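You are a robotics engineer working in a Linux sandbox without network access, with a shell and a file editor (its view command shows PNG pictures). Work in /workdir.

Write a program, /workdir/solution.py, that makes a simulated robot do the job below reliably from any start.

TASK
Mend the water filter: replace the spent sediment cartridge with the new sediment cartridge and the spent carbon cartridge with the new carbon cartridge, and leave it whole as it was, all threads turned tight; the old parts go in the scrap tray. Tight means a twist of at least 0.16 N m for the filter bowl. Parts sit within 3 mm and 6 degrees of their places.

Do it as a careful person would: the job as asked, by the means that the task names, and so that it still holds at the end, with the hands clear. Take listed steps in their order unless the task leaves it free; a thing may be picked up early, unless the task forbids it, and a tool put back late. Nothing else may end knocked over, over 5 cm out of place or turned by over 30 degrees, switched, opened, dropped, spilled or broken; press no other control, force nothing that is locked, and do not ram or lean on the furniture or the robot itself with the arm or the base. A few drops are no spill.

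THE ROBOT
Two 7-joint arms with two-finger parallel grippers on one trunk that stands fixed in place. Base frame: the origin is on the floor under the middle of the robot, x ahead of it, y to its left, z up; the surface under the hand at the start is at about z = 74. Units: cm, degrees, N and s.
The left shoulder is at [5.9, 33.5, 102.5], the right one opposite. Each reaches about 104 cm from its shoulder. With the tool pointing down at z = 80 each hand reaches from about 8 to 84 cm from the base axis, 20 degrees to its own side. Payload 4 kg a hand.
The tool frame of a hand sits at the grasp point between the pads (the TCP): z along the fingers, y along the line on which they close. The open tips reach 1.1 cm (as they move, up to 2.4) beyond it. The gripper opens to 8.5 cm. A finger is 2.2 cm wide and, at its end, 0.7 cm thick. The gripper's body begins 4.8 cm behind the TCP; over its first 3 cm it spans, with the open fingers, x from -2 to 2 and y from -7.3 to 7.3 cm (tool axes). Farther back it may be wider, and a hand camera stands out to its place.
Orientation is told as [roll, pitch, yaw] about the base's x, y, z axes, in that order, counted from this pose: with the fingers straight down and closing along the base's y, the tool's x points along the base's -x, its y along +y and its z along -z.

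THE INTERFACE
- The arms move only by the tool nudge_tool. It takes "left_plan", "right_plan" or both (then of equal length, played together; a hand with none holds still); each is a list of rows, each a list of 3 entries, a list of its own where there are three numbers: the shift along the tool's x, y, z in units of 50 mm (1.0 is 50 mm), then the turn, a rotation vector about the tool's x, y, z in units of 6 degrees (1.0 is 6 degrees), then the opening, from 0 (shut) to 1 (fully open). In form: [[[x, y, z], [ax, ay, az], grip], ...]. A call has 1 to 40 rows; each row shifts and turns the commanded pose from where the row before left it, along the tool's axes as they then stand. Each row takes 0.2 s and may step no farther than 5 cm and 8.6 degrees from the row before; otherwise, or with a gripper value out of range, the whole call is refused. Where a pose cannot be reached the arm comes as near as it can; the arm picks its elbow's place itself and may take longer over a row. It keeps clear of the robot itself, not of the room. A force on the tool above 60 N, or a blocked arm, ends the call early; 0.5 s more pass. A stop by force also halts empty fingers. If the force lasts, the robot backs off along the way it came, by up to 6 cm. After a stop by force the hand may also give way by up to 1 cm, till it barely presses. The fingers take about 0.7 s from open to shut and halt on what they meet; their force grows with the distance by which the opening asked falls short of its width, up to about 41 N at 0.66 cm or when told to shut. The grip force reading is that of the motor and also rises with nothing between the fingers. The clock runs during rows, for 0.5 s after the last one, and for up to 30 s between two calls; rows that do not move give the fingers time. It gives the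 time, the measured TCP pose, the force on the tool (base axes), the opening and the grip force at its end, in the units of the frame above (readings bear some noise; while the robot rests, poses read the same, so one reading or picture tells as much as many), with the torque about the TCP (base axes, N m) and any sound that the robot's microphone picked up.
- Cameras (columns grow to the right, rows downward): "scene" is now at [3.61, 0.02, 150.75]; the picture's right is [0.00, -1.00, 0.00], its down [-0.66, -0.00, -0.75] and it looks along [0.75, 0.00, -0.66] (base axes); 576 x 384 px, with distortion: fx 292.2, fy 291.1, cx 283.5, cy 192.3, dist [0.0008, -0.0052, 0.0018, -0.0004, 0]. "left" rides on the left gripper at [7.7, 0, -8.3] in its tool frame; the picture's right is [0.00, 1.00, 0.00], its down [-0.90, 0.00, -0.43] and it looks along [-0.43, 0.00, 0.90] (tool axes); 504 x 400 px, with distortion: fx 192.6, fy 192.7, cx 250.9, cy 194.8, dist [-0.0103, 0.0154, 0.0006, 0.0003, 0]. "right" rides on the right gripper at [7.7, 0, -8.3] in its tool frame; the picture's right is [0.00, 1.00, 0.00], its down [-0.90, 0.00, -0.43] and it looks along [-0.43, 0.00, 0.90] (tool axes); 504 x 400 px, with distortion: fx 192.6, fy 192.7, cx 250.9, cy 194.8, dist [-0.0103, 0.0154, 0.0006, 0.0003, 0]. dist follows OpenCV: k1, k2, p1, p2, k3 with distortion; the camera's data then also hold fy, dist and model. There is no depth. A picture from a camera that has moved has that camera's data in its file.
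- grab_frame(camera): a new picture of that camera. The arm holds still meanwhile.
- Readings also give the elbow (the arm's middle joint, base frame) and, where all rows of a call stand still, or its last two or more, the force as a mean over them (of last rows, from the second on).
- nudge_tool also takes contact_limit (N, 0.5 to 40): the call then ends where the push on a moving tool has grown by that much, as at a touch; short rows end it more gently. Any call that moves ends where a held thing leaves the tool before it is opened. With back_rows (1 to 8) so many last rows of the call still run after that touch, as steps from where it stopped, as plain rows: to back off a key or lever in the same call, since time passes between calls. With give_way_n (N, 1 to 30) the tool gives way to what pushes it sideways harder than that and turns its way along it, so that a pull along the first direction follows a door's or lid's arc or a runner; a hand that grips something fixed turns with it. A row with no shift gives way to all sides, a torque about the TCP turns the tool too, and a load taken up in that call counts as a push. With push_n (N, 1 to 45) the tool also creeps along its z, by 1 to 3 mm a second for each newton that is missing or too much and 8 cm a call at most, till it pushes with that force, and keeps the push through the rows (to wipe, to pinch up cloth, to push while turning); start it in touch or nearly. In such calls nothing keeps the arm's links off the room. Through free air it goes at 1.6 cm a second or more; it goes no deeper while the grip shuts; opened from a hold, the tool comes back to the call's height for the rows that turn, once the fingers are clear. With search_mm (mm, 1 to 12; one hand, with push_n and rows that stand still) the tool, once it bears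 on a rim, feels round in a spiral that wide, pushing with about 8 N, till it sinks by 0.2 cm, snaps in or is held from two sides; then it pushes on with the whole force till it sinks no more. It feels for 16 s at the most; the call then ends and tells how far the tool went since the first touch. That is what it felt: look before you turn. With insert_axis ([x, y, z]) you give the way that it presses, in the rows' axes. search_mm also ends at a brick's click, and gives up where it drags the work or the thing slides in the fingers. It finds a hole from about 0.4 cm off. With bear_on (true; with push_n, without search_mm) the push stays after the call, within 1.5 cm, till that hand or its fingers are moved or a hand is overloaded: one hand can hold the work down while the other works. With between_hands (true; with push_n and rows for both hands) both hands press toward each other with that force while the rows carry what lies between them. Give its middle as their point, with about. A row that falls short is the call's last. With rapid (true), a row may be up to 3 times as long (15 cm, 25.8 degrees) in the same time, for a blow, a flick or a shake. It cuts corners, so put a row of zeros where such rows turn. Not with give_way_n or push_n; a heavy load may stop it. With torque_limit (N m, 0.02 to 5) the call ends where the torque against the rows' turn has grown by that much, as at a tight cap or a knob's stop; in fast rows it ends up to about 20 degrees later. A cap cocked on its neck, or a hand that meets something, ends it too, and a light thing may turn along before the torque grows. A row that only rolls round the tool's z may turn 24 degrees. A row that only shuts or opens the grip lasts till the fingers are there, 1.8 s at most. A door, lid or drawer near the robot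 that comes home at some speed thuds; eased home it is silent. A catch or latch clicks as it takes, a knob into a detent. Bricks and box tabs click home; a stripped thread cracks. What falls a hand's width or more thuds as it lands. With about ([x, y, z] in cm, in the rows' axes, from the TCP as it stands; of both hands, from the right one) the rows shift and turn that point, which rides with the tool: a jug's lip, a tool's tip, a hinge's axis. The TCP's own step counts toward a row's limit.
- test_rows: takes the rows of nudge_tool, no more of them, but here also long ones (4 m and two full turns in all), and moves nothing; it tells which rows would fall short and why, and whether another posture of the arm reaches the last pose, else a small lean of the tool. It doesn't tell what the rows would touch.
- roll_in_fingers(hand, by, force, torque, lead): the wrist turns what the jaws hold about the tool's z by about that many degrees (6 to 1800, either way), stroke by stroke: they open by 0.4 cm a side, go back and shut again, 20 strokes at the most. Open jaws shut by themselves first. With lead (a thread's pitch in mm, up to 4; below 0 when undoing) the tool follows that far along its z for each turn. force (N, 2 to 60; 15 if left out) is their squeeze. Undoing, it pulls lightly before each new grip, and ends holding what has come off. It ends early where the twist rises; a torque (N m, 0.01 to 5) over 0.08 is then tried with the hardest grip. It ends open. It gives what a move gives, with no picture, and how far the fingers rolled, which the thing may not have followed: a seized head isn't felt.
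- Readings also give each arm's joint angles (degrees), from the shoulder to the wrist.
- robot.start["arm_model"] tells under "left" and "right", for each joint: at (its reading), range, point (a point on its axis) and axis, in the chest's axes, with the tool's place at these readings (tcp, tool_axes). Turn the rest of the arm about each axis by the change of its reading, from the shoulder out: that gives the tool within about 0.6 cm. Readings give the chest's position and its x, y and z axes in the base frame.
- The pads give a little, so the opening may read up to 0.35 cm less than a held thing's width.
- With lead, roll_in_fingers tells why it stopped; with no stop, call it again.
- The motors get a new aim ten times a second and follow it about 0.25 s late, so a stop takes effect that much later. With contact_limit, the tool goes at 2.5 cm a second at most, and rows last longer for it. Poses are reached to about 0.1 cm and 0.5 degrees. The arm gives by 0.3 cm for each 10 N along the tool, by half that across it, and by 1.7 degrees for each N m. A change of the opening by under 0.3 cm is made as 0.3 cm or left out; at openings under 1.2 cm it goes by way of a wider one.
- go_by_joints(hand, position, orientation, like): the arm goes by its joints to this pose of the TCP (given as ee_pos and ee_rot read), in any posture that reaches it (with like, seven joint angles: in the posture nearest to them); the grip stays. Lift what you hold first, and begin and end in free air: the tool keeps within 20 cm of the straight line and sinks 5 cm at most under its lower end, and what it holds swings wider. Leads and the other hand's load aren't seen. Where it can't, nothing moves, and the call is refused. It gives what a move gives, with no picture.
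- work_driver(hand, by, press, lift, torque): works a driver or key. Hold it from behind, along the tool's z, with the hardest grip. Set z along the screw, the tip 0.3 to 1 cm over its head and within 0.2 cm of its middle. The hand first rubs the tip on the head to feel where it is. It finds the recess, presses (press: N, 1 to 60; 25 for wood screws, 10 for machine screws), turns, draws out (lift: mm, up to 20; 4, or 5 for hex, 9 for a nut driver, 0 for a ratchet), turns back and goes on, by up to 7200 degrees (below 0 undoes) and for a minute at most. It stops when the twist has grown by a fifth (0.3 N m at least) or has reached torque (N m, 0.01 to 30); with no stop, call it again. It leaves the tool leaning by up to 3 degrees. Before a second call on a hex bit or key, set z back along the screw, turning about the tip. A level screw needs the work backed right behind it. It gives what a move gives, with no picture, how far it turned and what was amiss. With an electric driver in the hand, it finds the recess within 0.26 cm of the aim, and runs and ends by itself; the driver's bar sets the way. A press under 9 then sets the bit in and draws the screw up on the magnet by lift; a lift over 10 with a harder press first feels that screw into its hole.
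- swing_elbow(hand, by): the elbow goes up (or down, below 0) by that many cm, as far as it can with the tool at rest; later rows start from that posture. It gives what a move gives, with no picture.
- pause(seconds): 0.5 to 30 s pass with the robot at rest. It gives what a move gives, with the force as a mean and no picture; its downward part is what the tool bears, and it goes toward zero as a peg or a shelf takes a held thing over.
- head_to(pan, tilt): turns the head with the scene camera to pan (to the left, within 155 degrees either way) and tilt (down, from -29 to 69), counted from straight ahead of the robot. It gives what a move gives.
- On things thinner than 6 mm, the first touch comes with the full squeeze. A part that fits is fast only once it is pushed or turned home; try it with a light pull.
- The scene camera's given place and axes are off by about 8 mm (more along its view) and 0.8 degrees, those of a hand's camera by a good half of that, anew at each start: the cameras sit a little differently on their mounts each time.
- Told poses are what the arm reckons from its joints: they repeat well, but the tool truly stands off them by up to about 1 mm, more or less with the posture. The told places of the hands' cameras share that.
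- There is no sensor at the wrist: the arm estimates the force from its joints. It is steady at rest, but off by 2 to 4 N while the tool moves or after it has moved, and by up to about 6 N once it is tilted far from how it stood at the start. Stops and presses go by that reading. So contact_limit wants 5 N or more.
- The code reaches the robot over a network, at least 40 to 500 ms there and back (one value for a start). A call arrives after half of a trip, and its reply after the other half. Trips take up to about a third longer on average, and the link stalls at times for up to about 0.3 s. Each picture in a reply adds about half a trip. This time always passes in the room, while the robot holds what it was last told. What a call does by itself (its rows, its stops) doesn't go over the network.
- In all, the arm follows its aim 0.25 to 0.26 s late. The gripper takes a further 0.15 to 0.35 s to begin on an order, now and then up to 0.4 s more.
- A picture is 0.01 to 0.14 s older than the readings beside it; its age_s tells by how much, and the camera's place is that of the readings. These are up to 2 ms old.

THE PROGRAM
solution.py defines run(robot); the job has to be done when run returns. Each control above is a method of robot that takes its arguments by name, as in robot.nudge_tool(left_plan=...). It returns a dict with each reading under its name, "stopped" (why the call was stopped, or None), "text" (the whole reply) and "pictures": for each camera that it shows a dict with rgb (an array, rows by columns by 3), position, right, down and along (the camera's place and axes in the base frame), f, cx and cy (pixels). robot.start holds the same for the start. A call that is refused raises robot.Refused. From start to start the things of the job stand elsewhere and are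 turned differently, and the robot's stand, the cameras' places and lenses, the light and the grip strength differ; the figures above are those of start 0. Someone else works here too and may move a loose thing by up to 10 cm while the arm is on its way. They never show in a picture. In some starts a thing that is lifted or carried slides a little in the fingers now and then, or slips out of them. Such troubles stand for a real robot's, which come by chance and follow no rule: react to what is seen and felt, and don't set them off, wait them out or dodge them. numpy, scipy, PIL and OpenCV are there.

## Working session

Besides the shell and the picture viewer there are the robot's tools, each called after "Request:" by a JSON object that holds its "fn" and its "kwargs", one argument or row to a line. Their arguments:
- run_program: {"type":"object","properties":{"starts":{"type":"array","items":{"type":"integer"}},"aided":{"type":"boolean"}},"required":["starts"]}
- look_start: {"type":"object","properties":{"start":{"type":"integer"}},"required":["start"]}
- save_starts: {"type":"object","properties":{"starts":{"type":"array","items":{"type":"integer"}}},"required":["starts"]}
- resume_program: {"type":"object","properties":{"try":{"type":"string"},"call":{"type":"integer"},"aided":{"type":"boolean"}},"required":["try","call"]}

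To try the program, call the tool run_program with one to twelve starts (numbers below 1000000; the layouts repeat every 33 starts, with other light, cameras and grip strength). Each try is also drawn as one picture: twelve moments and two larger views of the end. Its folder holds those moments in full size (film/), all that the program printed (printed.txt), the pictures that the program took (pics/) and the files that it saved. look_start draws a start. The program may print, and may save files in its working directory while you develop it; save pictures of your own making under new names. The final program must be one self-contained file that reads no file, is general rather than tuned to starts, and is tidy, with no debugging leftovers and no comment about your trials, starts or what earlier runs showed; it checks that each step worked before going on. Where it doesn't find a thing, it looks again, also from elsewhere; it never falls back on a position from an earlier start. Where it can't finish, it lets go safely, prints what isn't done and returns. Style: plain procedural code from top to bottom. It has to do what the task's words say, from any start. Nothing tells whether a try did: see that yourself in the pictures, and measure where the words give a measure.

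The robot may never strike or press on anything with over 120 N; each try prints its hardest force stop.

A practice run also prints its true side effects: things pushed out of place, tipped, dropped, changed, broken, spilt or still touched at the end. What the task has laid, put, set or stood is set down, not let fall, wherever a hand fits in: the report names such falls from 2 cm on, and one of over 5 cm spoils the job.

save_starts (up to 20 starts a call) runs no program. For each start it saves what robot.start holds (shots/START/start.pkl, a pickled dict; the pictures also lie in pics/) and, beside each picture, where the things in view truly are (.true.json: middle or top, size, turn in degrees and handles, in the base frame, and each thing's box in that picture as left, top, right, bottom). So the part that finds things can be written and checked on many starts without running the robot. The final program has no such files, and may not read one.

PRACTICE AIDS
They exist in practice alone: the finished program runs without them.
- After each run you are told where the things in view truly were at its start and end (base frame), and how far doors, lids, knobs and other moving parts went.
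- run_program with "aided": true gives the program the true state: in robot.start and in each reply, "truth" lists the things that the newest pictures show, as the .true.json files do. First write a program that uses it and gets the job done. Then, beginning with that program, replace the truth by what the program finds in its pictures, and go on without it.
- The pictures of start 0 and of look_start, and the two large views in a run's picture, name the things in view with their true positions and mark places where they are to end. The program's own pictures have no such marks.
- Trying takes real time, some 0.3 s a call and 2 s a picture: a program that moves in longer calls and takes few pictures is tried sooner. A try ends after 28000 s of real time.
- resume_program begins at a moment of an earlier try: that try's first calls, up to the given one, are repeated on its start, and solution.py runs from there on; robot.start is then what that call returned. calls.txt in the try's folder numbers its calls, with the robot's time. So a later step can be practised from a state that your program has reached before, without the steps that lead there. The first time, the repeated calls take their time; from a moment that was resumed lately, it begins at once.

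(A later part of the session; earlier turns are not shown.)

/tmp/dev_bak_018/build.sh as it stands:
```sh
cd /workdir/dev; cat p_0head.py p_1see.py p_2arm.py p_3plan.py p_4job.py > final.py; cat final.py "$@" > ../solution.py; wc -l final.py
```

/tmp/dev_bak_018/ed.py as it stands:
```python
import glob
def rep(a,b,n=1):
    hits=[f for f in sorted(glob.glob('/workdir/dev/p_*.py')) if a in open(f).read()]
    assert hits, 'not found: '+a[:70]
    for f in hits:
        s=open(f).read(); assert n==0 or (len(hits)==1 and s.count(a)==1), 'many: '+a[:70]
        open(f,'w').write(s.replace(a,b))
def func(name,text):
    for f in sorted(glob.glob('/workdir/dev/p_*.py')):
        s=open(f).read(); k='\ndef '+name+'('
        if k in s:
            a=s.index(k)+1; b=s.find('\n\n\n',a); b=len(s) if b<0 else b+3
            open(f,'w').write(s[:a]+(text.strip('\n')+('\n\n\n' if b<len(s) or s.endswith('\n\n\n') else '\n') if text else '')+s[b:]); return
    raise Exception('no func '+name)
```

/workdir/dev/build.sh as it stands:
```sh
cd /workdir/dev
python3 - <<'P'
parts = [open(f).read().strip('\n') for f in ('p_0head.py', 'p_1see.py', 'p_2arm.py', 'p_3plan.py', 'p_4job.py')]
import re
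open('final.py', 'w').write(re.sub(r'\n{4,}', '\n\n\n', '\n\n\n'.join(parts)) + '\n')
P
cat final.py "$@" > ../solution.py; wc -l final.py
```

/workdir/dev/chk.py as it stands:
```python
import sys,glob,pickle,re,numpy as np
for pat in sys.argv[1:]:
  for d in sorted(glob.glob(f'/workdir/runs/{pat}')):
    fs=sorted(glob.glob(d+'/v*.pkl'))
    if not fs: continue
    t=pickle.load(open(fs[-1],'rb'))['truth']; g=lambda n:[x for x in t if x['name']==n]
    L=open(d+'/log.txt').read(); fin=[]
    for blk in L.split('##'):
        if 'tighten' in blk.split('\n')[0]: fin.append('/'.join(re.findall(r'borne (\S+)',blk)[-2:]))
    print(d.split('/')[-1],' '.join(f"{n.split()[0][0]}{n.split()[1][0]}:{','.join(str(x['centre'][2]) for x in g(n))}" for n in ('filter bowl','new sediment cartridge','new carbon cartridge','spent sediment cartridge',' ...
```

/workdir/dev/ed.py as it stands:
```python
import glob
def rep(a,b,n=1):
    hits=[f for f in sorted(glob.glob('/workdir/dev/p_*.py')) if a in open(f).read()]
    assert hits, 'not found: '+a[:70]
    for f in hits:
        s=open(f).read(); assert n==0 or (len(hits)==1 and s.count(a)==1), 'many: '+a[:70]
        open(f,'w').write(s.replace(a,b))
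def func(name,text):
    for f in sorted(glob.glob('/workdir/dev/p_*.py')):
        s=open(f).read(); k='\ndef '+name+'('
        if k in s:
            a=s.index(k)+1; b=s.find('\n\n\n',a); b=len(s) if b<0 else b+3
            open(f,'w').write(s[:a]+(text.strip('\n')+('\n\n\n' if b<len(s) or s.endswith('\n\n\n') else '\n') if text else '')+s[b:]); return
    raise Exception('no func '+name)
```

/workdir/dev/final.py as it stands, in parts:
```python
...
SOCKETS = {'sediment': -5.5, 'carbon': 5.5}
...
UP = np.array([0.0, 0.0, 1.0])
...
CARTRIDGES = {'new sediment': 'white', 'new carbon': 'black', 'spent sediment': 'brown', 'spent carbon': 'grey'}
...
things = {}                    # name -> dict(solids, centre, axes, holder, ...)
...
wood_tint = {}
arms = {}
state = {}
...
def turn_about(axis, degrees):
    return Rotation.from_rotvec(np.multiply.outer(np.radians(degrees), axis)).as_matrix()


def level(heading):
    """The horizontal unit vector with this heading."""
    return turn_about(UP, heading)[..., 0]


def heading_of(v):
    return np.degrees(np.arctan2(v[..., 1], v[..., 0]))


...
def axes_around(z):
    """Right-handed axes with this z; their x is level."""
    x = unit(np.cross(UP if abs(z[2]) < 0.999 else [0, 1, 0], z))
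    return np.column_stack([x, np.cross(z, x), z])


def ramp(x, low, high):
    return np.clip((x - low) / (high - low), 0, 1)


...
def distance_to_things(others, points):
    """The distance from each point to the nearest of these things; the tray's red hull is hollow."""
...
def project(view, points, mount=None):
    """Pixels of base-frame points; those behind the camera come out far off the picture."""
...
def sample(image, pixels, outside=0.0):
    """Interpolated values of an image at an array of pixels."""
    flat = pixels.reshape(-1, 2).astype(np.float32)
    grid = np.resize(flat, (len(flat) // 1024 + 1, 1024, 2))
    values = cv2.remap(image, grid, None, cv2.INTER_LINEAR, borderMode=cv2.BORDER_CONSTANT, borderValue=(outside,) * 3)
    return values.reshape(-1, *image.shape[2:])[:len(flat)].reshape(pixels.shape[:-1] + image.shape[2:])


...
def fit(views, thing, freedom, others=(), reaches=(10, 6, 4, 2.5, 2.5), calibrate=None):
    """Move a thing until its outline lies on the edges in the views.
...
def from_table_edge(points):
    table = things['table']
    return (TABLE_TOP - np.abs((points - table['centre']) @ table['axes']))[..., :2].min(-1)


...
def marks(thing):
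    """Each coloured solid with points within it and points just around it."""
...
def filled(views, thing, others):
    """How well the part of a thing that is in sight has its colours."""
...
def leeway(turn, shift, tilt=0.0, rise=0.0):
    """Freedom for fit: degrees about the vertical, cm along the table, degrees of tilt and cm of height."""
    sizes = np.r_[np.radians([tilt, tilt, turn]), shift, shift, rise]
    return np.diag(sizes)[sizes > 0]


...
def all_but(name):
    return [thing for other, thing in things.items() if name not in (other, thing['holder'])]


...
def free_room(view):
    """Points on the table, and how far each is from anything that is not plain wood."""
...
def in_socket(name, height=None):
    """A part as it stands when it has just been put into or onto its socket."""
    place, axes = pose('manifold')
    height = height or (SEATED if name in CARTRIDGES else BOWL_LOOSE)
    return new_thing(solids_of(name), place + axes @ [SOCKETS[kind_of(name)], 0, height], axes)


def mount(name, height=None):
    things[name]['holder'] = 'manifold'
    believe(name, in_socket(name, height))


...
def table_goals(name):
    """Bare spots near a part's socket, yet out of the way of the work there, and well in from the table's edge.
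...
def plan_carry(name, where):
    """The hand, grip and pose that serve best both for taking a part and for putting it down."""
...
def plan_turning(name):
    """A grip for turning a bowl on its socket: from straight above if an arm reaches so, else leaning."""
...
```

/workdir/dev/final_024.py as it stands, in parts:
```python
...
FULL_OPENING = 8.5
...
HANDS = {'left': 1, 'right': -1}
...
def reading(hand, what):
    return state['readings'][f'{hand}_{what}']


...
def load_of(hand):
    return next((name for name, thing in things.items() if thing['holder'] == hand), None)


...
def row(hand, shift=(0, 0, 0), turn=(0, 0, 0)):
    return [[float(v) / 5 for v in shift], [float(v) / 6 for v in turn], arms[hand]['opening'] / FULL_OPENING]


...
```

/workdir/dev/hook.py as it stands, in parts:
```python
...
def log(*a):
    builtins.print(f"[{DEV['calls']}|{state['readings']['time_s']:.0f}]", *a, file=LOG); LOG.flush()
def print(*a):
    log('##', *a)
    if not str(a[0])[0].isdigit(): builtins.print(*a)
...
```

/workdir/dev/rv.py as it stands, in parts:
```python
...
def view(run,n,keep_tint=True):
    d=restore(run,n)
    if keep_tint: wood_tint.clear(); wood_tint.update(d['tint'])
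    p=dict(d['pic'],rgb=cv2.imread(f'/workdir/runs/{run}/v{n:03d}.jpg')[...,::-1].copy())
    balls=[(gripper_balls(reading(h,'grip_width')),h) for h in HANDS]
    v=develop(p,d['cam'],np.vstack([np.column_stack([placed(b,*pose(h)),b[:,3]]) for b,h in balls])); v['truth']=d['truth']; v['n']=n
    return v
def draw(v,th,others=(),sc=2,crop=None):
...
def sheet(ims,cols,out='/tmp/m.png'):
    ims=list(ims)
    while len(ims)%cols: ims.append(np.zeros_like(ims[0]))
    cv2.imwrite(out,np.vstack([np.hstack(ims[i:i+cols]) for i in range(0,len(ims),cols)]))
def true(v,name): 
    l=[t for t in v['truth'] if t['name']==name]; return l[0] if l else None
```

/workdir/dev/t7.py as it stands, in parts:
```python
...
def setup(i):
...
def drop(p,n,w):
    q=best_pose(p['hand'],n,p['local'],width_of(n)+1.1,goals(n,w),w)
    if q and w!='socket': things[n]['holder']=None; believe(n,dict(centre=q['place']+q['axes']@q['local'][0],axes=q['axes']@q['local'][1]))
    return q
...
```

```bash
cd /workdir/dev; cat > t11.py <<'E'
exec(open('t7.py').read().split("def one(i)")[0])
def ends(n):
    t=things[n]; return from_table_edge(t['centre']+np.outer([0,9.3] if 'bowl' in n else [-4.5,4.5],t['axes'][:,2])).min()
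def one(i):
    setup(i); out=f"{i:2d} sock {min(from_table_edge(in_socket(k+' bowl')['centre']) for k in SOCKETS):3.0f}"; E=[]
    for k in SOCKETS:
        b=k+' bowl'; p=plan_turning(b); q=drop(p,b,'table'); E.append(ends(b))
        out+=f" | e{ends(b):3.0f} d{np.linalg.norm((things[b]['centre']-in_socket(b)['centre'])[:2]):3.0f} c{q['cost']:.1f}"
        worst=0
        for n,w in (('spent '+k,'tray'),('new '+k,'socket'),(b,'socket')):
            if abs(things[n]['centre'][1])>99: mount(n); continue
            for tries in range(3):
                p=plan_carry(n,w)
                if p: break
                p=plan_carry(n,'table'); out+=' RELAY'
                if not p: out+=' NONE'; break
                drop(p,n,'table'); out+=f'{ends(n):.0f}'
            if p: q=drop(p,n,w); worst+=p['cost']+q['cost']
            if w=='socket': mount(n)
        out+=f' w{worst:4.1f}'; E.append(worst)
    return out,E
if __name__=='__main__':
    with Pool(4) as P: R_=P.map(one,range(33))
    if len(sys.argv)>1:
        for o,_ in R_: print(o)
    E=np.array([e for _,e in R_]).reshape(-1,2); print('edge pct',np.percentile(E[:,0],[0,10,25,50,75]),'cost mean/max',E[:,1].mean().round(2),E[:,1].max().round(1),'relays',sum(o.count('RELAY') for o,_ in R_),'none',sum(o.count('NONE') for o,_ in R_))
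E
time python3 t11.py v
```

```text
 0 sock  16 | e 14 d 19 c3.3 w 9.3 | e 14 d 30 c4.3 w10.7
 1 sock  20 | e 14 d 18 c3.4 w14.7 | e 18 d 37 c4.3 w 7.1
 2 sock  24 | e 16 d 18 c2.9 w 7.8 | e 12 d 18 c3.5 w 6.7
 3 sock  18 | e 16 d 19 c3.1 w 5.8 | e 12 d 18 c3.9 w10.9
 4 sock  17 | e 16 d 18 c3.1 w 8.8 | e 22 d 34 c3.5 w 7.3
 5 sock  17 | e 14 d 18 c3.2 w13.6 | e 16 d 34 c4.3 w12.7
 6 sock  22 | e 14 d 18 c3.2 w 6.2 | e 20 d 37 c4.1 w 7.5
 7 sock  15 | e 14 d 18 c3.8 w 8.7 | e 14 d 28 c4.7 w10.2
 8 sock  21 | e 16 d 18 c3.2 w 8.7 | e 12 d 16 c3.9 w 8.3
 9 sock  19 | e 18 d 19 c2.8 w 8.7 | e 18 d 27 c3.5 w 9.3
10 sock  18 | e 12 d 18 c3.7 w15.2 | e 19 d 36 c4.1 w12.4
11 sock  19 | e 12 d 17 c4.1 w 7.8 | e 12 d 17 c5.2 w10.6
12 sock  23 | e 12 d 19 c3.8 w 5.6 | e 14 d 17 c3.4 w12.2
13 sock  14 | e 12 d 19 c3.6 w 8.2 | e 18 d 34 c4.2 w 5.5
14 sock  15 | e 14 d 18 c3.2 w 6.9 | e 18 d 39 c4.4 w 8.6
15 sock  19 | e 16 d 18 c3.0 w 7.7 | e 16 d 29 c4.0 w 7.2
16 sock  14 | e 14 d 16 c3.8 w 6.6 | e 14 d 18 c3.8 w13.1
17 sock  19 | e 12 d 18 c3.6 w 7.9 | e 20 d 42 c4.5 w11.9
18 sock  10 | e 10 d 17 c6.6 w 7.8 | e 12 d 36 c6.2 w11.4
19 sock  17 | e 14 d 18 c3.2 w 5.8 | e 28 d 15 c3.3 w 7.4
20 sock  23 | e 16 d 19 c3.0 w 5.9 | e 16 d 29 c3.9 w 6.5
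21 sock  19 | e 14 d 18 c3.3 w 7.3 | e 12 d 19 c4.0 w17.6
22 sock  15 | e 14 d 23 c3.8 w 7.6 | e 12 d 15 c4.4 w17.1
23 sock  17 | e 14 d 18 c3.4 w 7.5 | e 16 d 16 c3.7 w12.7
24 sock  14 | e 30 d 16 c2.2 w11.8 | e 30 d 17 c2.3 w10.9
25 sock  24 | e 14 d 28 c4.2 w 5.4 | e 14 d 18 c3.3 w10.2
26 sock  25 | e 16 d 18 c3.3 w 6.0 | e 21 d 33 c3.7 w12.3
27 sock  20 | e 12 d 17 c4.5 RELAY28 w12.4 | e 19 d 38 c4.3 w 5.5
28 sock  21 | e 14 d 18 c4.4 w13.7 | e 18 d 37 c4.3 w12.4
29 sock  16 | e 14 d 19 c3.2 w 5.1 | e 18 d 37 c4.4 w12.2
30 sock  15 | e 14 d 18 c3.3 w 5.9 | e 30 d 15 c4.7 w 9.8
31 sock  19 | e 12 d 18 c3.6 w 4.6 | e 20 d 37 c4.0 w 5.5
32 sock  18 | e 14 d 19 c3.3 w11.4 | e 12 d 18 c3.7 w11.5
edge pct [ 9.5 11.7 13.5 14.5 17.5] cost mean/max 9.27 17.6 relays 1 none 0
real	2m43.024s
user	5m20.673s
sys	0m0.542s
```

```bash
cd /workdir/dev; python3 - <<'E'
import sys; sys.path.insert(0,'/workdir/dev')
from ed import *
func('table_goals','''def table_goals(name):
    """Bare spots near a part's socket, yet out of the way of the work there, and well in from the table's edge.

    Bowls had better stand. Cartridges had better lie pointing at a shoulder, not too near it.
    """
    spots, room = free_room(state['overview'])
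    room = np.minimum(room, distance_to_things(all_but(name), spots + 2 * UP))
    for spot in state['bad spots']:
        room = np.minimum(room, np.linalg.norm(spots - spot, axis=1))
    to_sockets = np.min([np.linalg.norm((spots - in_socket(f'{kind} bowl')['centre'])[:, :2], axis=1) for kind in SOCKETS], axis=0)
    outwards = (spots - np.where(spots[:, 1:2] > 0, arms['left']['shoulder'], arms['right']['shoulder'])) * [1, 1, 0]
    costs = (0.6 * np.maximum(9 - room, 0) + 0.3 * np.maximum(17 - to_sockets, 0) + 9 * (room < 4.5)
             + 0.09 * np.linalg.norm(spots - in_socket(name)['centre'], axis=1) + 0.25 * np.maximum(spots[:, 0] - 68, 0)
             + 0.3 * np.maximum(27 - from_table_edge(spots), 0)
             + 5 * ramp(np.linalg.norm(outwards, axis=1), 56, 42) * (name in CARTRIDGES))
    best = np.argsort(costs)[np.r_[0:20, 20:260:8]]
    (lying_cost, lying), (standing_cost, standing) = ((0, 1.55), (4, 4.5)) if name in CARTRIDGES else ((6, 2.9), (0, 0))
    to_foot = 0 if name in CARTRIDGES else 4.6
    return ([(costs[k] + lying_cost, spots[k] + lying * UP - to_foot * along, axes_around(along))
             for k in best[::3] for along in level(heading_of(outwards[k]) + np.array([-15, 15, 165, 195]))]
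            + [(costs[k] + standing_cost, spots[k] + standing * UP, np.eye(3)) for k in best])
''')
E
sh build.sh; time python3 t11.py v
```

```text
1585 final.py
 0 sock  16 | e 16 d 19 c5.6 w 9.3 | e 16 d 28 c6.3 w10.7
 1 sock  20 | e 28 d 13 c4.4 w14.5 | e 32 d 13 c5.0 w 8.0
 2 sock  24 | e 18 d 17 c4.6 w 7.8 | e 20 d 32 c4.9 w 6.6
 3 sock  18 | e 18 d 17 c4.6 w 5.0 | e 30 d 13 c5.3 w14.7
 4 sock  17 | e 32 d 16 c2.6 w 8.5 | e 32 d 14 c5.4 w 7.8
 5 sock  17 | e 22 d 15 c5.4 w12.5 | e 20 d 34 c5.3 w13.5
 6 sock  22 | e 16 d 17 c5.0 w 6.2 | e 22 d 36 c5.5 w 7.8
 7 sock  15 | e 30 d 15 c4.0 w 9.7 | e 30 d 14 c4.0 w10.7
 8 sock  21 | e 18 d 16 c4.6 w 8.7 | e 20 d 33 c5.0 w 8.3
 9 sock  19 | e 20 d 18 c4.0 w 8.7 | e 24 d 26 c5.6 w 9.3
10 sock  18 | e 32 d 16 c3.5 w15.3 | e 32 d 15 c3.5 w12.7
11 sock  19 | e 32 d 13 c5.6 w 7.9 | e 30 d 16 c4.2 w10.7
12 sock  23 | e 12 d 17 c6.0 w 5.6 | e 16 d 15 c5.2 w12.2
13 sock  14 | e 28 d 16 c2.8 w 7.8 | e 22 d 32 c6.0 w 6.5
14 sock  15 | e 26 d 14 c3.5 w 7.2 | e 20 d 37 c5.7 w 8.6
15 sock  19 | e 32 d 14 c2.6 w 7.2 | e 32 d 18 c3.0 w 6.3
16 sock  14 | e 24 d 14 c4.9 w 6.3 | e 26 d 15 c4.1 w12.2
17 sock  19 | e 12 d 16 c6.4 w 7.9 | e 19 d 44 c6.4 w11.9
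18 sock  10 | e 26 d 17 c5.6 w 8.2 | e 14 d 36 c7.9 w11.9
19 sock  17 | e 16 d 16 c5.1 w 5.8 | e 28 d 15 c2.5 w 7.4
20 sock  23 | e 20 d 28 c4.6 w 6.0 | e 34 d 12 c5.5 w 6.9
21 sock  19 | e 16 d 16 c6.1 w 7.3 | e 28 d 14 c5.1 w15.7
22 sock  15 | e 26 d 11 c6.0 w 7.7 | e 26 d 13 c5.6 w16.3
23 sock  17 | e 16 d 16 c5.8 w 9.2 | e 20 d 14 c5.1 w13.4
24 sock  14 | e 32 d 17 c1.7 w11.9 | e 32 d 19 c1.9 w11.0
25 sock  24 | e 14 d 28 c6.6 w 5.4 | e 16 d 17 c5.3 w10.2
26 sock  25 | e 20 d 17 c5.1 w 6.0 | e 21 d 33 c4.9 w12.3
27 sock  20 | e 32 d 24 c4.3 RELAY28 w12.1 | e 32 d 16 c3.5 w 6.3
28 sock  21 | e 36 d 26 c4.7 w14.4 | e 36 d 16 c3.9 w12.8
29 sock  16 | e 30 d 16 c2.6 w 4.5 | e 32 d 16 c3.1 w12.6
30 sock  15 | e 30 d 12 c5.1 w 6.5 | e 32 d 18 c3.2 w 9.6
31 sock  19 | e 32 d 14 c4.6 w 5.0 | e 30 d 13 c4.9 w 5.8
32 sock  18 | e 16 d 19 c5.3 w11.4 | e 14 d 17 c5.9 w12.9
edge pct [12.1 15.5 18.6 25.5 31.5] cost mean/max 9.41 16.3 relays 1 none 0
real	2m44.086s
user	5m22.536s
sys	0m0.544s
```

```bash
cd /workdir/dev; cat > inj2.py <<'E'
# ---- dev: drop a bowl at random moments
import os
RNG = np.random.default_rng(int.from_bytes(os.urandom(4), 'little')); DROPS = set(RNG.choice(np.arange(2, 27), 2, replace=False).tolist()); DEV['loaded'] = 0
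_cmd3 = command
def command(control, **k):
    hand = next((h for h in HANDS if f'{h}_plan' in k and load_of(h)), None)
    if control == 'nudge_tool' and hand and arms[hand]['opening'] == 0 and 'bowl' in load_of(hand):
        DEV['loaded'] += 1
        if DEV['loaded'] in DROPS:
            nm = load_of(hand); log('## INJECT', nm, things[nm]['centre']); builtins.print('    inject', nm, things[nm]['centre'].round())
            w = (reading(hand, 'grip_width') + 0.9) / FULL_OPENING
            state['robot'].nudge_tool(**{f'{hand}_plan': [[[0, 0, 0], [0, 0, 0], w]] * 3})
            _cmd3('nudge_tool', **{f'{hand}_plan': [row(hand)] * 2})
    return _cmd3(control, **k)
E
sh build.sh hook.py inj2.py
```

```text
1585 final.py
```

Request:
{"fn": "run_program", "kwargs": {
  "starts": [199,201,205,208,209,211,218,220,226,227,228,229],
  "aided": true
}}

```text
start 199: the program ran to its end; ended at 790 s after 454 calls; force stops 0; side effects: none; picture: runs/025_start199/film.png
truly, at the start (base frame, cm): filter manifold middle [60.5, -0.7, 77.1], turned -106.0 degrees; new sediment cartridge middle [51.7, -30.8, 75.5], turned 86.0 degrees; new carbon cartridge middle [64.9, -28.8, 79.3], turned -120.0 degrees; filter bowl middle [62.1, 4.6, 83.5], turned -106.0 degrees; filter bowl middle [59.0, -6.0, 83.5], turned -106.0 degrees; spent sediment cartridge middle [62.1, 4.6, 82.9], turned -106.0 degrees; spent carbon cartridge middle [59.0, -6.0, 82.9], turned -106.0 degrees; scrap top [70.1, 31.4, 74.4], turned -103.0 degrees; cartridge board middle [62.0, -26.0, 74.7], turned -98.0 degrees; scrap tray middle [70.1, 31.4, 75.7], turned -103.0 degrees; water filter leaflet middle [88.8, -11.3, 87.3], turned -76.0 degrees
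truly, at the end (base frame, cm): filter manifold middle [60.5, -0.7, 77.1], turned -106.0 degrees; new sediment cartridge middle [62.1, 4.6, 82.9], turned -107.0 degrees; new carbon cartridge middle [59.0, -5.9, 82.9], turned -104.0 degrees; filter bowl middle [62.1, 4.6, 83.5], turned 34.0 degrees; filter bowl middle [59.0, -5.9, 83.5], turned 52.0 degrees; spent sediment cartridge middle [72.4, 30.4, 75.9], turned 153.0 degrees; spent carbon cartridge middle [68.1, 33.3, 75.9], turned 167.0 degrees; scrap top [70.1, 31.4, 74.4], turned -103.0 degrees; cartridge board middle [61.9, -26.0, 74.7], turned -99.0 degrees; scrap tray middle [70.1, 31.4, 75.7], turned -103.0 degrees
    it bears a twist of 0.80 N m
    inject carbon bowl [ 64. -41.  89.]
    the carbon bowl slipped out of the fingers
    it bears a twist of 0.70 N m
cpu 23 elbows 45.2 62.0 j2 14.2

start 201: the program ran to its end; ended at 1001 s after 611 calls; force stops 0; side effects: tf bowl sediment on the floor; picture: runs/025_start201/film.png
truly, at the start (base frame, cm): filter manifold middle [60.0, -4.6, 77.1], turned -102.0 degrees; new sediment cartridge middle [64.5, -29.6, 79.3], turned 172.0 degrees; new carbon cartridge middle [76.5, -26.7, 75.5], turned 93.0 degrees; filter bowl middle [61.2, 0.8, 83.5], turned -102.0 degrees; filter bowl middle [58.8, -10.0, 83.5], turned -102.0 degrees; spent sediment cartridge middle [61.2, 0.8, 82.9], turned -102.0 degrees; spent carbon cartridge middle [58.8, -10.0, 82.9], turned -102.0 degrees; scrap top [72.2, 24.4, 74.4], turned -60.0 degrees; cartridge board middle [68.0, -31.0, 74.7], turned -90.0 degrees
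truly, at the end (base frame, cm): filter manifold middle [60.0, -4.6, 77.1], turned -102.0 degrees; new sediment cartridge middle [61.2, 0.8, 82.9], turned 58.0 degrees; new carbon cartridge middle [76.5, -26.7, 75.5], turned 93.0 degrees; filter bowl middle [43.6, 58.0, 2.5], turned -109.0 degrees; filter bowl middle [58.8, -10.0, 83.5], turned -102.0 degrees; spent sediment cartridge middle [74.0, 21.6, 75.9], turned 120.0 degrees; spent carbon cartridge middle [58.8, -10.0, 82.9], turned -102.0 degrees; scrap top [72.4, 24.4, 74.4], turned -60.0 degrees; cartridge board middle [68.0, -31.0, 74.7], turned -90.0 degrees; scrap tray middle [72.4, 24.4, 75.7], turned -60.0 degrees
    inject sediment bowl [58. 17. 89.]
    the sediment bowl slipped out of the fingers
    the sediment bowl slipped out of the fingers
    inject sediment bowl [58. 17. 92.]
    the sediment bowl slipped out of the fingers
    the sediment bowl is nowhere to be seen
    the sediment bowl is nowhere to be seen
    the sediment bowl is nowhere to be seen
    the sediment bowl is nowhere to be seen
    the sediment bowl is nowhere to be seen
    the sediment bowl is nowhere to be seen
Not done: the sediment bowl is not screwed on tight
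Not done: the spent carbon cartridge is not in the scrap tray
Not done: the new carbon cartridge is not in its socket
cpu 83 elbows 37.9 48.59 j2 13.7

start 205: the program ran to its end; ended at 932 s after 516 calls; force stops 0; side effects: none; picture: runs/025_start205/film.png
truly, at the start (base frame, cm): filter manifold middle [55.1, 10.5, 77.1], turned -104.0 degrees; new sediment cartridge middle [53.2, -11.8, 75.5], turned -93.0 degrees; new carbon cartridge middle [56.0, -29.1, 75.5], turned -9.0 degrees; filter bowl middle [56.4, 15.8, 83.5], turned -104.0 degrees; filter bowl middle [53.7, 5.1, 83.5], turned -104.0 degrees; spent sediment cartridge middle [56.4, 15.8, 82.9], turned -104.0 degrees; spent carbon cartridge middle [53.7, 5.1, 82.9], turned -104.0 degrees; scrap top [68.2, 39.5, 74.4], turned -91.0 degrees; cartridge board middle [63.0, -16.0, 74.7], turned -90.0 degrees; scrap tray middle [68.2, 39.5, 75.7], turned -91.0 degrees
truly, at the end (base frame, cm): filter manifold middle [54.8, 10.5, 77.1], turned -103.0 degrees; new sediment cartridge middle [56.1, 15.9, 82.9], turned -6.0 degrees; new carbon cartridge middle [53.6, 5.2, 82.9], turned 62.0 degrees; filter bowl middle [56.1, 15.9, 83.5], turned 73.0 degrees; filter bowl middle [53.6, 5.2, 83.5], turned -103.0 degrees; spent sediment cartridge middle [70.7, 38.9, 75.9], turned -16.0 degrees; spent carbon cartridge middle [65.4, 41.0, 75.9], turned 180.0 degrees; scrap top [68.2, 39.5, 74.4], turned -91.0 degrees; scrap tray middle [68.2, 39.5, 75.7], turned -91.0 degrees; cartridge board middle [63.0, -16.0, 74.7], turned -90.0 degrees
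    inject sediment bowl [56. 16. 82.]
    it bears a twist of 0.59 N m
    inject carbon bowl [64. -3. 89.]
    the carbon bowl slipped out of the fingers
    it bears a twist of 0.55 N m
cpu 25 elbows 46.71 52.6 j2 12.2

start 208: the program ran to its end; ended at 876 s after 478 calls; force stops 0; side effects: none; picture: runs/025_start208/film.png
truly, at the start (base frame, cm): filter manifold middle [58.0, -12.7, 77.1], turned -121.0 degrees; new sediment cartridge middle [53.4, -30.3, 75.5], turned -90.0 degrees; new carbon cartridge middle [72.0, -38.1, 75.5], turned 93.0 degrees; filter bowl middle [60.9, -8.0, 83.5], turned -121.0 degrees; filter bowl middle [55.2, -17.4, 83.5], turned -121.0 degrees; spent sediment cartridge middle [60.9, -8.0, 82.9], turned -121.0 degrees; spent carbon cartridge middle [55.2, -17.4, 82.9], turned -121.0 degrees; scrap top [67.0, 18.4, 74.4], turned -91.0 degrees; scrap tray middle [67.0, 18.4, 75.7], turned -91.0 degrees; cartridge board middle [63.0, -36.0, 74.7], turned -90.0 degrees
truly, at the end (base frame, cm): 
    inject sediment bowl [61. -8. 89.]
    the sediment bowl slipped out of the fingers
    it bears a twist of 0.37 N m
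    inject carbon bowl [ 55. -17.  89.]
    the carbon bowl slipped out of the fingers
    it bears a twist of 0.82 N m
cpu 26 elbows 46.61 49.4 j2 13.3

start 209: the program ran to its end; ended at 943 s after 533 calls; force stops 0; side effects: none; picture: runs/025_start209/film.png
truly, at the start (base frame, cm): filter manifold middle [57.6, 4.0, 77.1], turned -95.0 degrees; new sediment cartridge middle [66.8, -11.4, 75.5], turned 170.0 degrees; new carbon cartridge middle [56.4, -39.2, 75.5], turned -11.0 degrees; filter bowl middle [58.1, 9.5, 83.5], turned -95.0 degrees; filter bowl middle [57.0, -1.5, 83.5], turned -95.0 degrees; spent sediment cartridge middle [58.1, 9.5, 82.9], turned -95.0 degrees; spent carbon cartridge middle [57.0, -1.5, 82.9], turned -95.0 degrees; scrap top [66.9, 31.1, 74.4], turned -84.0 degrees; cartridge board middle [61.9, -25.5, 74.7], turned -94.0 degrees; scrap tray middle [66.9, 31.1, 75.7], turned -84.0 degrees; water filter leaflet middle [86.8, 4.1, 87.3], turned -88.0 degrees
truly, at the end (base frame, cm): 
    inject sediment bowl [58.  9. 89.]
    the sediment bowl slipped out of the fingers
    inject sediment bowl [50. 29. 76.]
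    it bears a twist of 0.61 N m
    something is under the carbon bowl
    it bears a twist of 0.73 N m
cpu 28 elbows 38.1 43.2 j2 9.0

start 211: the program ran to its end; ended at 978 s after 456 calls; force stops 0; side effects: none; picture: runs/025_start211/film.png
truly, at the start (base frame, cm): filter manifold middle [55.0, -2.4, 77.1], turned -52.0 degrees; new sediment cartridge middle [60.2, -39.0, 75.5], turned 169.0 degrees; new carbon cartridge middle [57.8, -18.4, 78.5], turned 57.0 degrees; filter bowl middle [51.6, 2.0, 83.5], turned -52.0 degrees; filter bowl middle [58.3, -6.7, 83.5], turned -52.0 degrees; spent sediment cartridge middle [51.6, 2.0, 82.9], turned -52.0 degrees; spent carbon cartridge middle [58.3, -6.7, 82.9], turned -52.0 degrees; scrap top [67.0, 27.0, 74.4], turned -90.0 degrees; scrap tray middle [67.0, 27.0, 75.7], turned -90.0 degrees; cartridge board middle [62.7, -25.7, 74.7], turned -104.0 degrees
truly, at the end (base frame, cm): filter manifold middle [54.9, -2.4, 77.1], turned -52.0 degrees; new sediment cartridge middle [51.5, 1.9, 82.9], turned 46.0 degrees; new carbon cartridge middle [58.4, -6.7, 82.9], turned 72.0 degrees; filter bowl middle [51.6, 2.0, 83.5], turned 98.0 degrees; filter bowl middle [58.3, -6.7, 83.5], turned 98.0 degrees; spent sediment cartridge middle [69.8, 26.3, 75.9], turned 165.0 degrees; spent carbon cartridge middle [63.4, 26.4, 75.9], turned -15.0 degrees; scrap top [67.0, 27.0, 74.4], turned -90.0 degrees; cartridge board middle [62.7, -25.7, 74.7], turned -104.0 degrees; scrap tray middle [67.0, 27.0, 75.7], turned -90.0 degrees
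    inject sediment bowl [51.  2. 89.]
    the sediment bowl slipped out of the fingers
    it bears a twist of 0.95 N m
    it bears a twist of 0.57 N m
cpu 25 elbows 50.3 48.81 j2 8.9

start 218: the program ran to its end; ended at 976 s after 511 calls; force stops 0; side effects: none; picture: runs/025_start218/film.png
truly, at the start (base frame, cm): filter manifold middle [54.9, 6.0, 77.1], turned -91.0 degrees; new sediment cartridge middle [61.4, -19.7, 79.3], turned -27.0 degrees; new carbon cartridge middle [54.6, -23.5, 79.3], turned 141.0 degrees; filter bowl middle [55.0, 11.5, 83.5], turned -91.0 degrees; filter bowl middle [54.8, 0.5, 83.5], turned -91.0 degrees; spent sediment cartridge middle [55.0, 11.5, 82.9], turned -91.0 degrees; spent carbon cartridge middle [54.8, 0.5, 82.9], turned -91.0 degrees; scrap top [66.7, 33.2, 74.4], turned -107.0 degrees; scrap tray middle [66.7, 33.2, 75.7], turned -107.0 degrees; cartridge board middle [58.3, -20.2, 74.7], turned -95.0 degrees
truly, at the end (base frame, cm): filter manifold middle [54.9, 6.0, 77.1], turned -91.0 degrees; new sediment cartridge middle [55.1, 11.6, 82.9], turned 56.0 degrees; new carbon cartridge middle [54.9, 0.5, 82.9], turned 156.0 degrees; filter bowl middle [55.1, 11.5, 83.5], turned 49.0 degrees; filter bowl middle [54.8, 0.5, 83.5], turned 14.0 degrees; spent sediment cartridge middle [68.9, 31.9, 75.9], turned 149.0 degrees; spent carbon cartridge middle [64.9, 35.3, 75.9], turned 162.0 degrees; scrap top [66.7, 33.2, 74.4], turned -107.0 degrees; scrap tray middle [66.7, 33.2, 75.7], turned -107.0 degrees; cartridge board middle [58.3, -20.2, 74.7], turned -95.0 degrees
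    it bears a twist of 0.65 N m
    inject carbon bowl [52. 41. 75.]
    inject carbon bowl [52. 41. 76.]
    something is under the carbon bowl
    the carbon bowl is not where it was
    it bears a twist of 0.53 N m
cpu 26 elbows 41.19 40.7 j2 14.5

start 220: the program ran to its end; ended at 1077 s after 598 calls; force stops 0; side effects: none; picture: runs/025_start220/film.png
truly, at the start (base frame, cm): filter manifold middle [60.9, -0.6, 77.1], turned -56.0 degrees; new sediment cartridge middle [72.9, -17.5, 75.5], turned -18.0 degrees; new carbon cartridge middle [59.5, -27.8, 75.5], turned -85.0 degrees; filter bowl middle [57.8, 3.9, 83.5], turned -56.0 degrees; filter bowl middle [64.0, -5.2, 83.5], turned -56.0 degrees; spent sediment cartridge middle [57.8, 3.9, 82.9], turned -56.0 degrees; spent carbon cartridge middle [64.0, -5.2, 82.9], turned -56.0 degrees; scrap top [72.5, 24.7, 74.4], turned -99.0 degrees; cartridge board middle [69.3, -30.4, 74.7], turned -85.0 degrees; scrap tray middle [72.5, 24.7, 75.7], turned -99.0 degrees
truly, at the end (base frame, cm): 
    it bears a twist of 0.68 N m
    inject carbon bowl [64. -5. 82.]
    inject carbon bowl [64. -5. 87.]
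    the carbon bowl slipped out of the fingers
    the fingers missed the carbon bowl
    the new carbon is not where it was
    it bears a twist of 0.64 N m
cpu 30 elbows 37.01 47.0 j2 13.9

start 226: the program ran to its end; ended at 971 s after 500 calls; force stops 0; side effects: none; picture: runs/025_start226/film.png
truly, at the start (base frame, cm): filter manifold middle [55.0, -6.7, 77.1], turned -77.0 degrees; new sediment cartridge middle [55.5, -20.4, 77.4], turned 172.0 degrees; new carbon cartridge middle [67.4, -36.5, 75.5], turned 99.0 degrees; filter bowl middle [53.8, -1.3, 83.5], turned -77.0 degrees; filter bowl middle [56.2, -12.0, 83.5], turned -77.0 degrees; spent sediment cartridge middle [53.8, -1.3, 82.9], turned -77.0 degrees; spent carbon cartridge middle [56.2, -12.0, 82.9], turned -77.0 degrees; scrap top [68.7, 24.1, 74.4], turned -114.0 degrees; cartridge board middle [56.7, -31.5, 74.7], turned -81.0 degrees; scrap tray middle [68.7, 24.1, 75.7], turned -114.0 degrees; water filter leaflet middle [82.9, -12.7, 87.3], turned -71.0 degrees
truly, at the end (base frame, cm): 
    inject sediment bowl [52. 15. 76.]
    it bears a twist of 0.55 N m
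    inject carbon bowl [ 56. -12.  89.]
    the carbon bowl slipped out of the fingers
    it bears a twist of 0.65 N m
cpu 26 elbows 37.3 54.38 j2 11.9

start 227: the program ran to its end; ended at 1035 s after 491 calls; force stops 0; side effects: none; picture: runs/025_start227/film.png
truly, at the start (base frame, cm): filter manifold middle [49.0, 1.1, 77.1], turned -73.0 degrees; new sediment cartridge middle [53.6, -22.0, 79.3], turned 44.0 degrees; new carbon cartridge middle [66.3, -23.9, 75.5], turned 107.0 degrees; filter bowl middle [47.3, 6.4, 83.5], turned -73.0 degrees; filter bowl middle [50.6, -4.1, 83.5], turned -73.0 degrees; spent sediment cartridge middle [47.3, 6.4, 82.9], turned -73.0 degrees; spent carbon cartridge middle [50.6, -4.1, 82.9], turned -73.0 degrees; scrap top [63.9, 29.2, 74.4], turned -88.0 degrees; cartridge board middle [57.5, -26.1, 74.7], turned -83.0 degrees; scrap tray middle [63.9, 29.2, 75.7], turned -88.0 degrees; water filter leaflet middle [81.7, -5.3, 87.3], turned -83.0 degrees
truly, at the end (base frame, cm): filter manifold middle [48.9, 1.2, 77.1], turned -72.0 degrees; new sediment cartridge middle [47.2, 6.4, 82.9], turned 85.0 degrees; new carbon cartridge middle [50.6, -4.1, 82.9], turned 64.0 degrees; filter bowl middle [47.2, 6.4, 83.5], turned -8.0 degrees; filter bowl middle [50.7, -4.1, 83.5], turned 83.0 degrees; spent sediment cartridge middle [67.0, 30.1, 75.9], turned 167.0 degrees; spent carbon cartridge middle [61.3, 29.1, 75.9], turned -178.0 degrees; scrap top [64.0, 29.2, 74.4], turned -88.0 degrees; cartridge board middle [57.5, -26.1, 74.7], turned -83.0 degrees; scrap tray middle [64.0, 29.2, 75.7], turned -88.0 degrees
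    inject sediment bowl [47.  7. 89.]
    the sediment bowl slipped out of the fingers
    it bears a twist of 0.60 N m
    inject carbon bowl [62. 15. 89.]
    the carbon bowl slipped out of the fingers
    it bears a twist of 0.60 N m
cpu 32 elbows 37.9 47.6 j2 14.2

start 228: the program ran to its end; ended at 967 s after 588 calls; force stops 0; side effects: none; picture: runs/025_start228/film.png
truly, at the start (base frame, cm): filter manifold middle [55.1, 4.7, 77.1], turned -127.0 degrees; new sediment cartridge middle [63.6, -20.7, 79.3], turned 97.0 degrees; new carbon cartridge middle [60.2, -34.1, 75.5], turned 12.0 degrees; filter bowl middle [58.4, 9.1, 83.5], turned -127.0 degrees; filter bowl middle [51.8, 0.3, 83.5], turned -127.0 degrees; spent sediment cartridge middle [58.4, 9.1, 82.9], turned -127.0 degrees; spent carbon cartridge middle [51.8, 0.3, 82.9], turned -127.0 degrees; scrap top [67.8, 32.9, 74.4], turned -90.0 degrees; cartridge board middle [60.0, -21.2, 74.7], turned -83.0 degrees; scrap tray middle [67.8, 32.9, 75.7], turned -90.0 degrees
truly, at the end (base frame, cm): filter manifold middle [55.9, 6.8, 77.1], turned -126.0 degrees; new sediment cartridge middle [59.2, 11.2, 82.9], turned 84.0 degrees; new carbon cartridge middle [52.7, 2.4, 82.9], turned 57.0 degrees; filter bowl middle [59.2, 11.2, 83.5], turned 19.0 degrees; filter bowl middle [52.7, 2.3, 83.5], turned 23.0 degrees; spent sediment cartridge middle [70.7, 33.8, 75.9], turned 165.0 degrees; spent carbon cartridge middle [64.9, 32.0, 75.9], turned -15.0 degrees; scrap top [67.8, 32.9, 74.4], turned -90.0 degrees; scrap tray middle [67.8, 32.9, 75.7], turned -90.0 degrees; cartridge board middle [60.0, -21.2, 74.7], turned -83.0 degrees
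    inject sediment bowl [58.  9. 82.]
    inject sediment bowl [58.  8. 82.]
    the sediment bowl slipped out of the fingers
    it bears a twist of 0.77 N m
    it bears a twist of 0.82 N m
    the tray is nowhere to be seen
cpu 36 elbows 50.1 45.31 j2 12.0

start 229: the program ran to its end; ended at 1141 s after 535 calls; force stops 0; side effects: none; picture: runs/025_start229/film.png
truly, at the start (base frame, cm): filter manifold middle [56.4, 5.0, 77.1], turned -92.0 degrees; new sediment cartridge middle [68.1, -12.7, 78.5], turned 168.0 degrees; new carbon cartridge middle [62.9, -24.2, 79.3], turned -84.0 degrees; filter bowl middle [56.6, 10.5, 83.5], turned -92.0 degrees; filter bowl middle [56.3, -0.5, 83.5], turned -92.0 degrees; spent sediment cartridge middle [56.6, 10.5, 82.9], turned -92.0 degrees; spent carbon cartridge middle [56.3, -0.5, 82.9], turned -92.0 degrees; scrap top [67.3, 31.0, 74.4], turned -57.0 degrees; cartridge board middle [62.6, -20.4, 74.7], turned -84.0 degrees; water filter leaflet middle [88.5, -7.3, 87.3], turned -88.0 degrees; scrap tray middle [67.3, 31.0, 75.7], turned -57.0 degrees
truly, at the end (base frame, cm): filter manifold middle [56.1, 4.7, 77.1], turned -92.0 degrees; new sediment cartridge middle [56.3, 10.1, 82.9], turned -171.0 degrees; new carbon cartridge middle [55.9, -0.8, 82.9], turned -61.0 degrees; filter bowl middle [56.3, 10.2, 83.5], turned 127.0 degrees; filter bowl middle [55.9, -0.8, 83.5], turned 50.0 degrees; spent sediment cartridge middle [68.7, 29.0, 75.9], turned -56.0 degrees; spent carbon cartridge middle [65.1, 34.6, 75.9], turned 139.0 degrees; scrap top [67.3, 31.0, 74.4], turned -57.0 degrees; scrap tray middle [67.3, 31.0, 75.7], turned -57.0 degrees; cartridge board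 middle [62.6, -20.4, 74.7], turned -84.0 degrees
    inject sediment bowl [56. 11. 89.]
    the sediment bowl slipped out of the fingers
    it bears a twist of 0.58 N m
    inject carbon bowl [56. -0. 82.]
    the carbon bowl slipped out of the fingers
    it bears a twist of 0.37 N m
cpu 29 elbows 39.53 38.0 j2 8.7
```

```bash
cd /workdir/dev; python3 chk.py '025_start20[89]' '025_start22[06]'; echo; awk '/INJECT/{f=1} /unscrew the carbon/{f=0} f' ../runs/025_start228/log.txt | grep -v 'SWING\|test:\|borne\|Tz .* w .* [23][0-9]$' | cut -c1-135 | head -60; echo ...; awk '/look the work over/{f=1} f' ../runs/025_start228/log.txt | grep -v 'SWING\|test:' | cut -c1-135 | head -30
```

```text
025_start208 fb:83.5,93.9 ns:82.9 nc:82.9 ss:75.9 sc:75.9 ['0.38/0.37', '0.57/0.82']
025_start209 fb:83.5,84.4 ns:82.9 nc:82.9 ss:75.9 sc:75.9 ['0.52/0.61', '0.24/0.73']
025_start220 fb:83.5,87.0 ns:82.9 nc:82.9 ss:75.9 sc:75.9 ['0.36/0.68', '0.38/0.64']
025_start226 fb:83.5,84.4 ns:82.9 nc:82.9 ss:75.9 sc:75.9 ['0.29/0.55', '0.26/0.65']

[192|315] ## INJECT sediment bowl [58.3   9.2  82.23]
[197|321]    stop: the force on the tool ch [58.36, 9.17, 88.61] F [0.0, -0.1, 0.9] Tz 0.0 w 4.19 14
[199|324]    stop: the force on the tool ch [58.34, 9.16, 88.64] F [0.0, -1.6, 1.5] Tz -0.05 w 4.19 14
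[199|324]    feel short 2.75
[201|324]    v37 HAND 0.78 was [ 2.44 -0.    5.92] 22 now [3.36 0.   7.97] 23 true [3.38 0.05 8.47] 22
[201|324]    v37 l manifold 0.93 n94 d[-0.01  0.    0.  ] err [-0.04 -0.11  0.  ] tilt 0/0
[204|328] ## INJECT sediment bowl [58.24  8.5  82.02]
[206|333]    stop: the force on the tool ch [58.37, 8.54, 90.79] F [0.9, -2.2, 2.0] Tz -0.11 w 4.16 14
[208|335]    stop: the force on the tool ch [58.32, 8.57, 90.79] F [-0.4, -1.1, 2.5] Tz 0.1 w 4.12 14
[208|335]    feel short 2.64
[210|336]    v38 HAND 0.85 was [3.36 0.   7.97] 23 now [ 4.88 -0.04  9.94] 27 true [ 4.89 -0.05 10.17] 23
[210|336]    v38 l manifold 0.98 n96 d[0.01 0.   0.  ] err [-0.03 -0.11  0.  ] tilt 0/0
[212|339] ##     the sediment bowl slipped out of the fingers
[216|343]    v39 s leaflet 0.97 n111 d[-0.02  0.2   0.  ] 
[216|343]    v39 s SEARCH leaflet 0.75 [85.41  6.56 87.2 ] 
[216|343]    v39 s manifold 0.74 n121 d[0.53 1.65 0.  ] err [-0.3  -0.46  0.  ] tilt 0/0
[216|343]    v39 s SEARCH manifold 0.57 [54.86  7.17 74.  ] err [-1.04  0.47  0.  ] tilt 0/0
[216|343]    v39 s tray 0.45 n80 d[ 0.26 -0.05  0.  ] err [ 0.31 -0.08  0.  ] tilt 0/None
[216|343]    v39 s SEARCH tray 0.51 [68.11 31.77 74.  ] err [ 0.31 -1.13  0.  ] tilt 0/None
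[216|343]    v39 s new carbon 1.00 n57 d[-0.2   0.91  0.  ] err [-0.21  0.92  0.03] tilt 90/90
[216|343]    v39 s spent sediment 0.75 n57 d[-0.39 -0.57  0.  ] err [-0.32 -0.61 -0.04] tilt 90/90
[216|343]    v39 s sediment bowl 0.45 n26 d[-0.76  0.95  0.  ] err [-1.23 -0.83 -4.02] tilt 0/0
[216|343]    v39 s SEARCH sediment bowl 0.87 [64.08 11.79 74.01] err [ 4.88  0.59 -5.51] tilt 0/0
[216|343] ## 343 s: look at the manifold
[224|355]    v41 l SEARCH manifold 0.92 [55.9   6.71 74.  ] err [-0.    0.01  0.  ] tilt 0/0
[224|355] ## 355 s: look at the tray
[231|365]    v43 l SEARCH tray 0.74 [67.86 32.86 74.  ] err [ 0.06 -0.04  0.  ] tilt 0/None
[231|365] ## 365 s: look at the sediment bowl
[238|374]    v45 l manifold 0.86 n216 d[ 0.03 -0.01  0.  ] err [0.03 0.01 0.  ] tilt 0/0
[238|374]    v45 l sediment bowl 0.84 n160 d[0.02 0.02 0.04] err [ 0.01 -0.02  0.02] tilt 0/0
[238|374]    v45 l sediment bowl 0.85 n160 d[0.01 0.02 1.02] err [ 0.01 -0.02  0.  ] tilt 0/0
[238|374]    v45 l sediment bowl 0.85 n160 d[ 0.02  0.02 -0.95] err [ 0.01 -0.02  0.03] tilt 0/0
[238|374] ## 374 s: tighten the sediment bowl
[238|374]    plan left c0.0 slant-0 lean0 y0 o6.4 r10 [59.18 11.14 86.  ] post[60. 62. 60.  0. 46.]
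[241|376]    v46 l manifold 0.94 n143 d[-0.01 -0.    0.  ] err [0.01 0.   0.  ] tilt 0/0
[244|379]    v47 l manifold 0.94 n143 d[0.01 0.02 0.  ] err [0.03 0.02 0.  ] tilt 0/0
[245|383]    at [-0.03 -0.02  0.02] [12.7, 46.9, -18.1, 72.9, 14.5, 62.3, 50.3]
[283|473]    stop: the torque grew by the a [59.2, 11.08, 85.15] F [-0.1, -1.0, 0.6] Tz -0.16 w 4.28 40
[290|480]    v48 l manifold 0.96 n150 d[ 0.04 -0.01  0.  ] err [0.06 0.01 0.  ] tilt 0/0
[290|480]    v48 l sediment bowl 0.83 n82 d[0.01 0.   0.12] err [ 0.02 -0.04  0.1 ] tilt 0/0
[290|480] ##     it bears a twist of 0.77 N m
...
[483|840] ## 840 s: look the work over
[486|843]    v74 s leaflet 0.75 n111 d[0.03 0.05 0.  ] 
[486|843]    v74 s SEARCH leaflet 0.75 [85.45  6.61 87.2 ] 
[486|843]    v74 s manifold 0.88 n150 d[0.1  0.07 0.  ] err [0.15 0.02 0.  ] tilt 0/0
[486|843]    v74 s tray 0.46 n80 d[ 0.25 -0.07  0.  ] err [ 0.31 -0.11  0.  ] tilt 0/None
[486|843]    v74 s SEARCH tray 0.57 [67.57 32.44 74.  ] err [-0.23 -0.46  0.  ] tilt 0/None
[486|843]    v74 s spent sediment 0.70 n57 d[-0.36 -0.6   0.  ] err [-0.3  -0.64 -0.04] tilt 90/90
[486|843]    v74 s spent carbon 0.80 n44 d[-0.43 -0.89  0.  ] err [-0.35 -0.93  0.07] tilt 90/90
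[486|843] ## 843 s: look at the tray
[493|852]    v76 l SEARCH tray 0.53 [67.89 32.85 74.  ] err [ 0.09 -0.05  0.  ] tilt 0/None
[500|859]    v78 l SEARCH tray 0.47 [67.87 32.88 74.  ] err [ 0.07 -0.02  0.  ] tilt 0/None
[512|876]    v80 r SEARCH tray 0.67 [67.58 33.52 74.  ] err [-0.22  0.62  0.  ] tilt 0/None
[521|888]    v82 l SEARCH tray 0.55 [67.88 32.87 74.  ] err [ 0.08 -0.03  0.  ] tilt 0/None
[530|899]    v84 r SEARCH tray 0.00 None None
[537|907]    v86 r SEARCH tray 0.00 None None
[544|916]    v88 r SEARCH tray 0.25 [67.99 28.5  74.  ] err [ 0.19 -4.4   0.  ] tilt 0/None
[553|929]    v90 l SEARCH tray 0.62 [67.85 32.88 74.  ] err [ 0.05 -0.02  0.  ] tilt 0/None
[560|936]    v92 l SEARCH tray 0.48 [67.86 32.86 74.  ] err [ 0.06 -0.04  0.  ] tilt 0/None
[567|944]    v94 l SEARCH tray 0.80 [67.95 32.98 74.  ] err [0.15 0.08 0.  ] tilt 0/None
[574|952]    v96 l SEARCH tray 0.48 [67.88 32.88 74.  ] err [ 0.08 -0.02  0.  ] tilt 0/None
[574|952] ##     the tray is nowhere to be seen
[577|955]    v97 s leaflet 0.75 n111 d[-0.02 -0.    0.  ] 
[577|955]    v97 s SEARCH leaflet 0.75 [85.4   6.55 87.2 ] 
[577|955]    v97 s manifold 0.87 n150 d[0.12 0.04 0.  ] err [ 0.16 -0.01  0.  ] tilt 0/0
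[577|955]    v97 s tray 0.57 n80 d[ 0.06 -0.06  0.  ] err [-0.17 -0.52  0.  ] tilt 0/None
[577|955]    v97 s SEARCH tray 0.59 [67.55 32.49 74.  ] err [-0.25 -0.41  0.  ] tilt 0/None
[577|955]    v97 s spent sediment 0.67 n57 d[-0.34 -0.59  0.  ] err [-0.28 -0.63 -0.04] tilt 90/90
[577|955]    v97 s spent carbon 0.61 n44 d[-0.44 -0.88  0.  ] err [-0.36 -0.92  0.07] tilt 90/90
[577|955] ## 955 s: look at the tray
[584|964]    v99 l SEARCH tray 0.55 [67.87 32.85 74.  ] err [ 0.07 -0.05  0.  ] tilt 0/None
```

```bash
cd /workdir/dev; cat > t12.py <<'E'
exec(open('rv.py').read())
ims=[]
for n in (74,76,78):
    v=view('025_start228',n); th=things['tray']; t=true(v,'scrap'); th=dict(th,centre=np.r_[t['top'][:2],74.],axes=turn_about(UP,t['yaw']))
    others=[x for x in all_but('tray') if np.linalg.norm(x['centre']-th['centre'])<45]
    f,share,c=fit([v],th,leeway(5,1),others,(4,3,2.5))
    log=np.log(v['rgb']+4); red=log[...,0]-log[...,1]-wood_tint[v['camera']][0]
    w=next(marks(f))[1]
    print(n,'share',share,'filled',filled([v],f,others),'red',np.percentile(sample(red,project(v,w)),[10,50,90]),'tint',wood_tint[v['camera']],'rgb',np.median(sample(v['rgb'],project(v,w)),0))
    ims.append(draw(v,f,others,2,170)); ims.append(draw(dict(v,rgb=np.dstack([v['maps']['red']*255]*3)),f,others,2,170))
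sheet(ims[0::2]+ims[1::2],3,'m.png')
E
python3 t12.py
```

```text
74 share 0.475 filled 0.7564006 red [-0.1   0.51  0.8 ] tint [ 0.26 -0.6 ] rgb [122.04  45.27  36.95]
76 share 0.6527777777777778 filled 0.27777624 red [-0.18  0.32  0.68] tint [ 0.23 -0.56] rgb [124.64  72.57  66.28]
78 share 0.6111111111111112 filled 0.74464685 red [-0.16  0.54  0.68] tint [ 0.23 -0.56] rgb [117.47  53.81  46.62]
```

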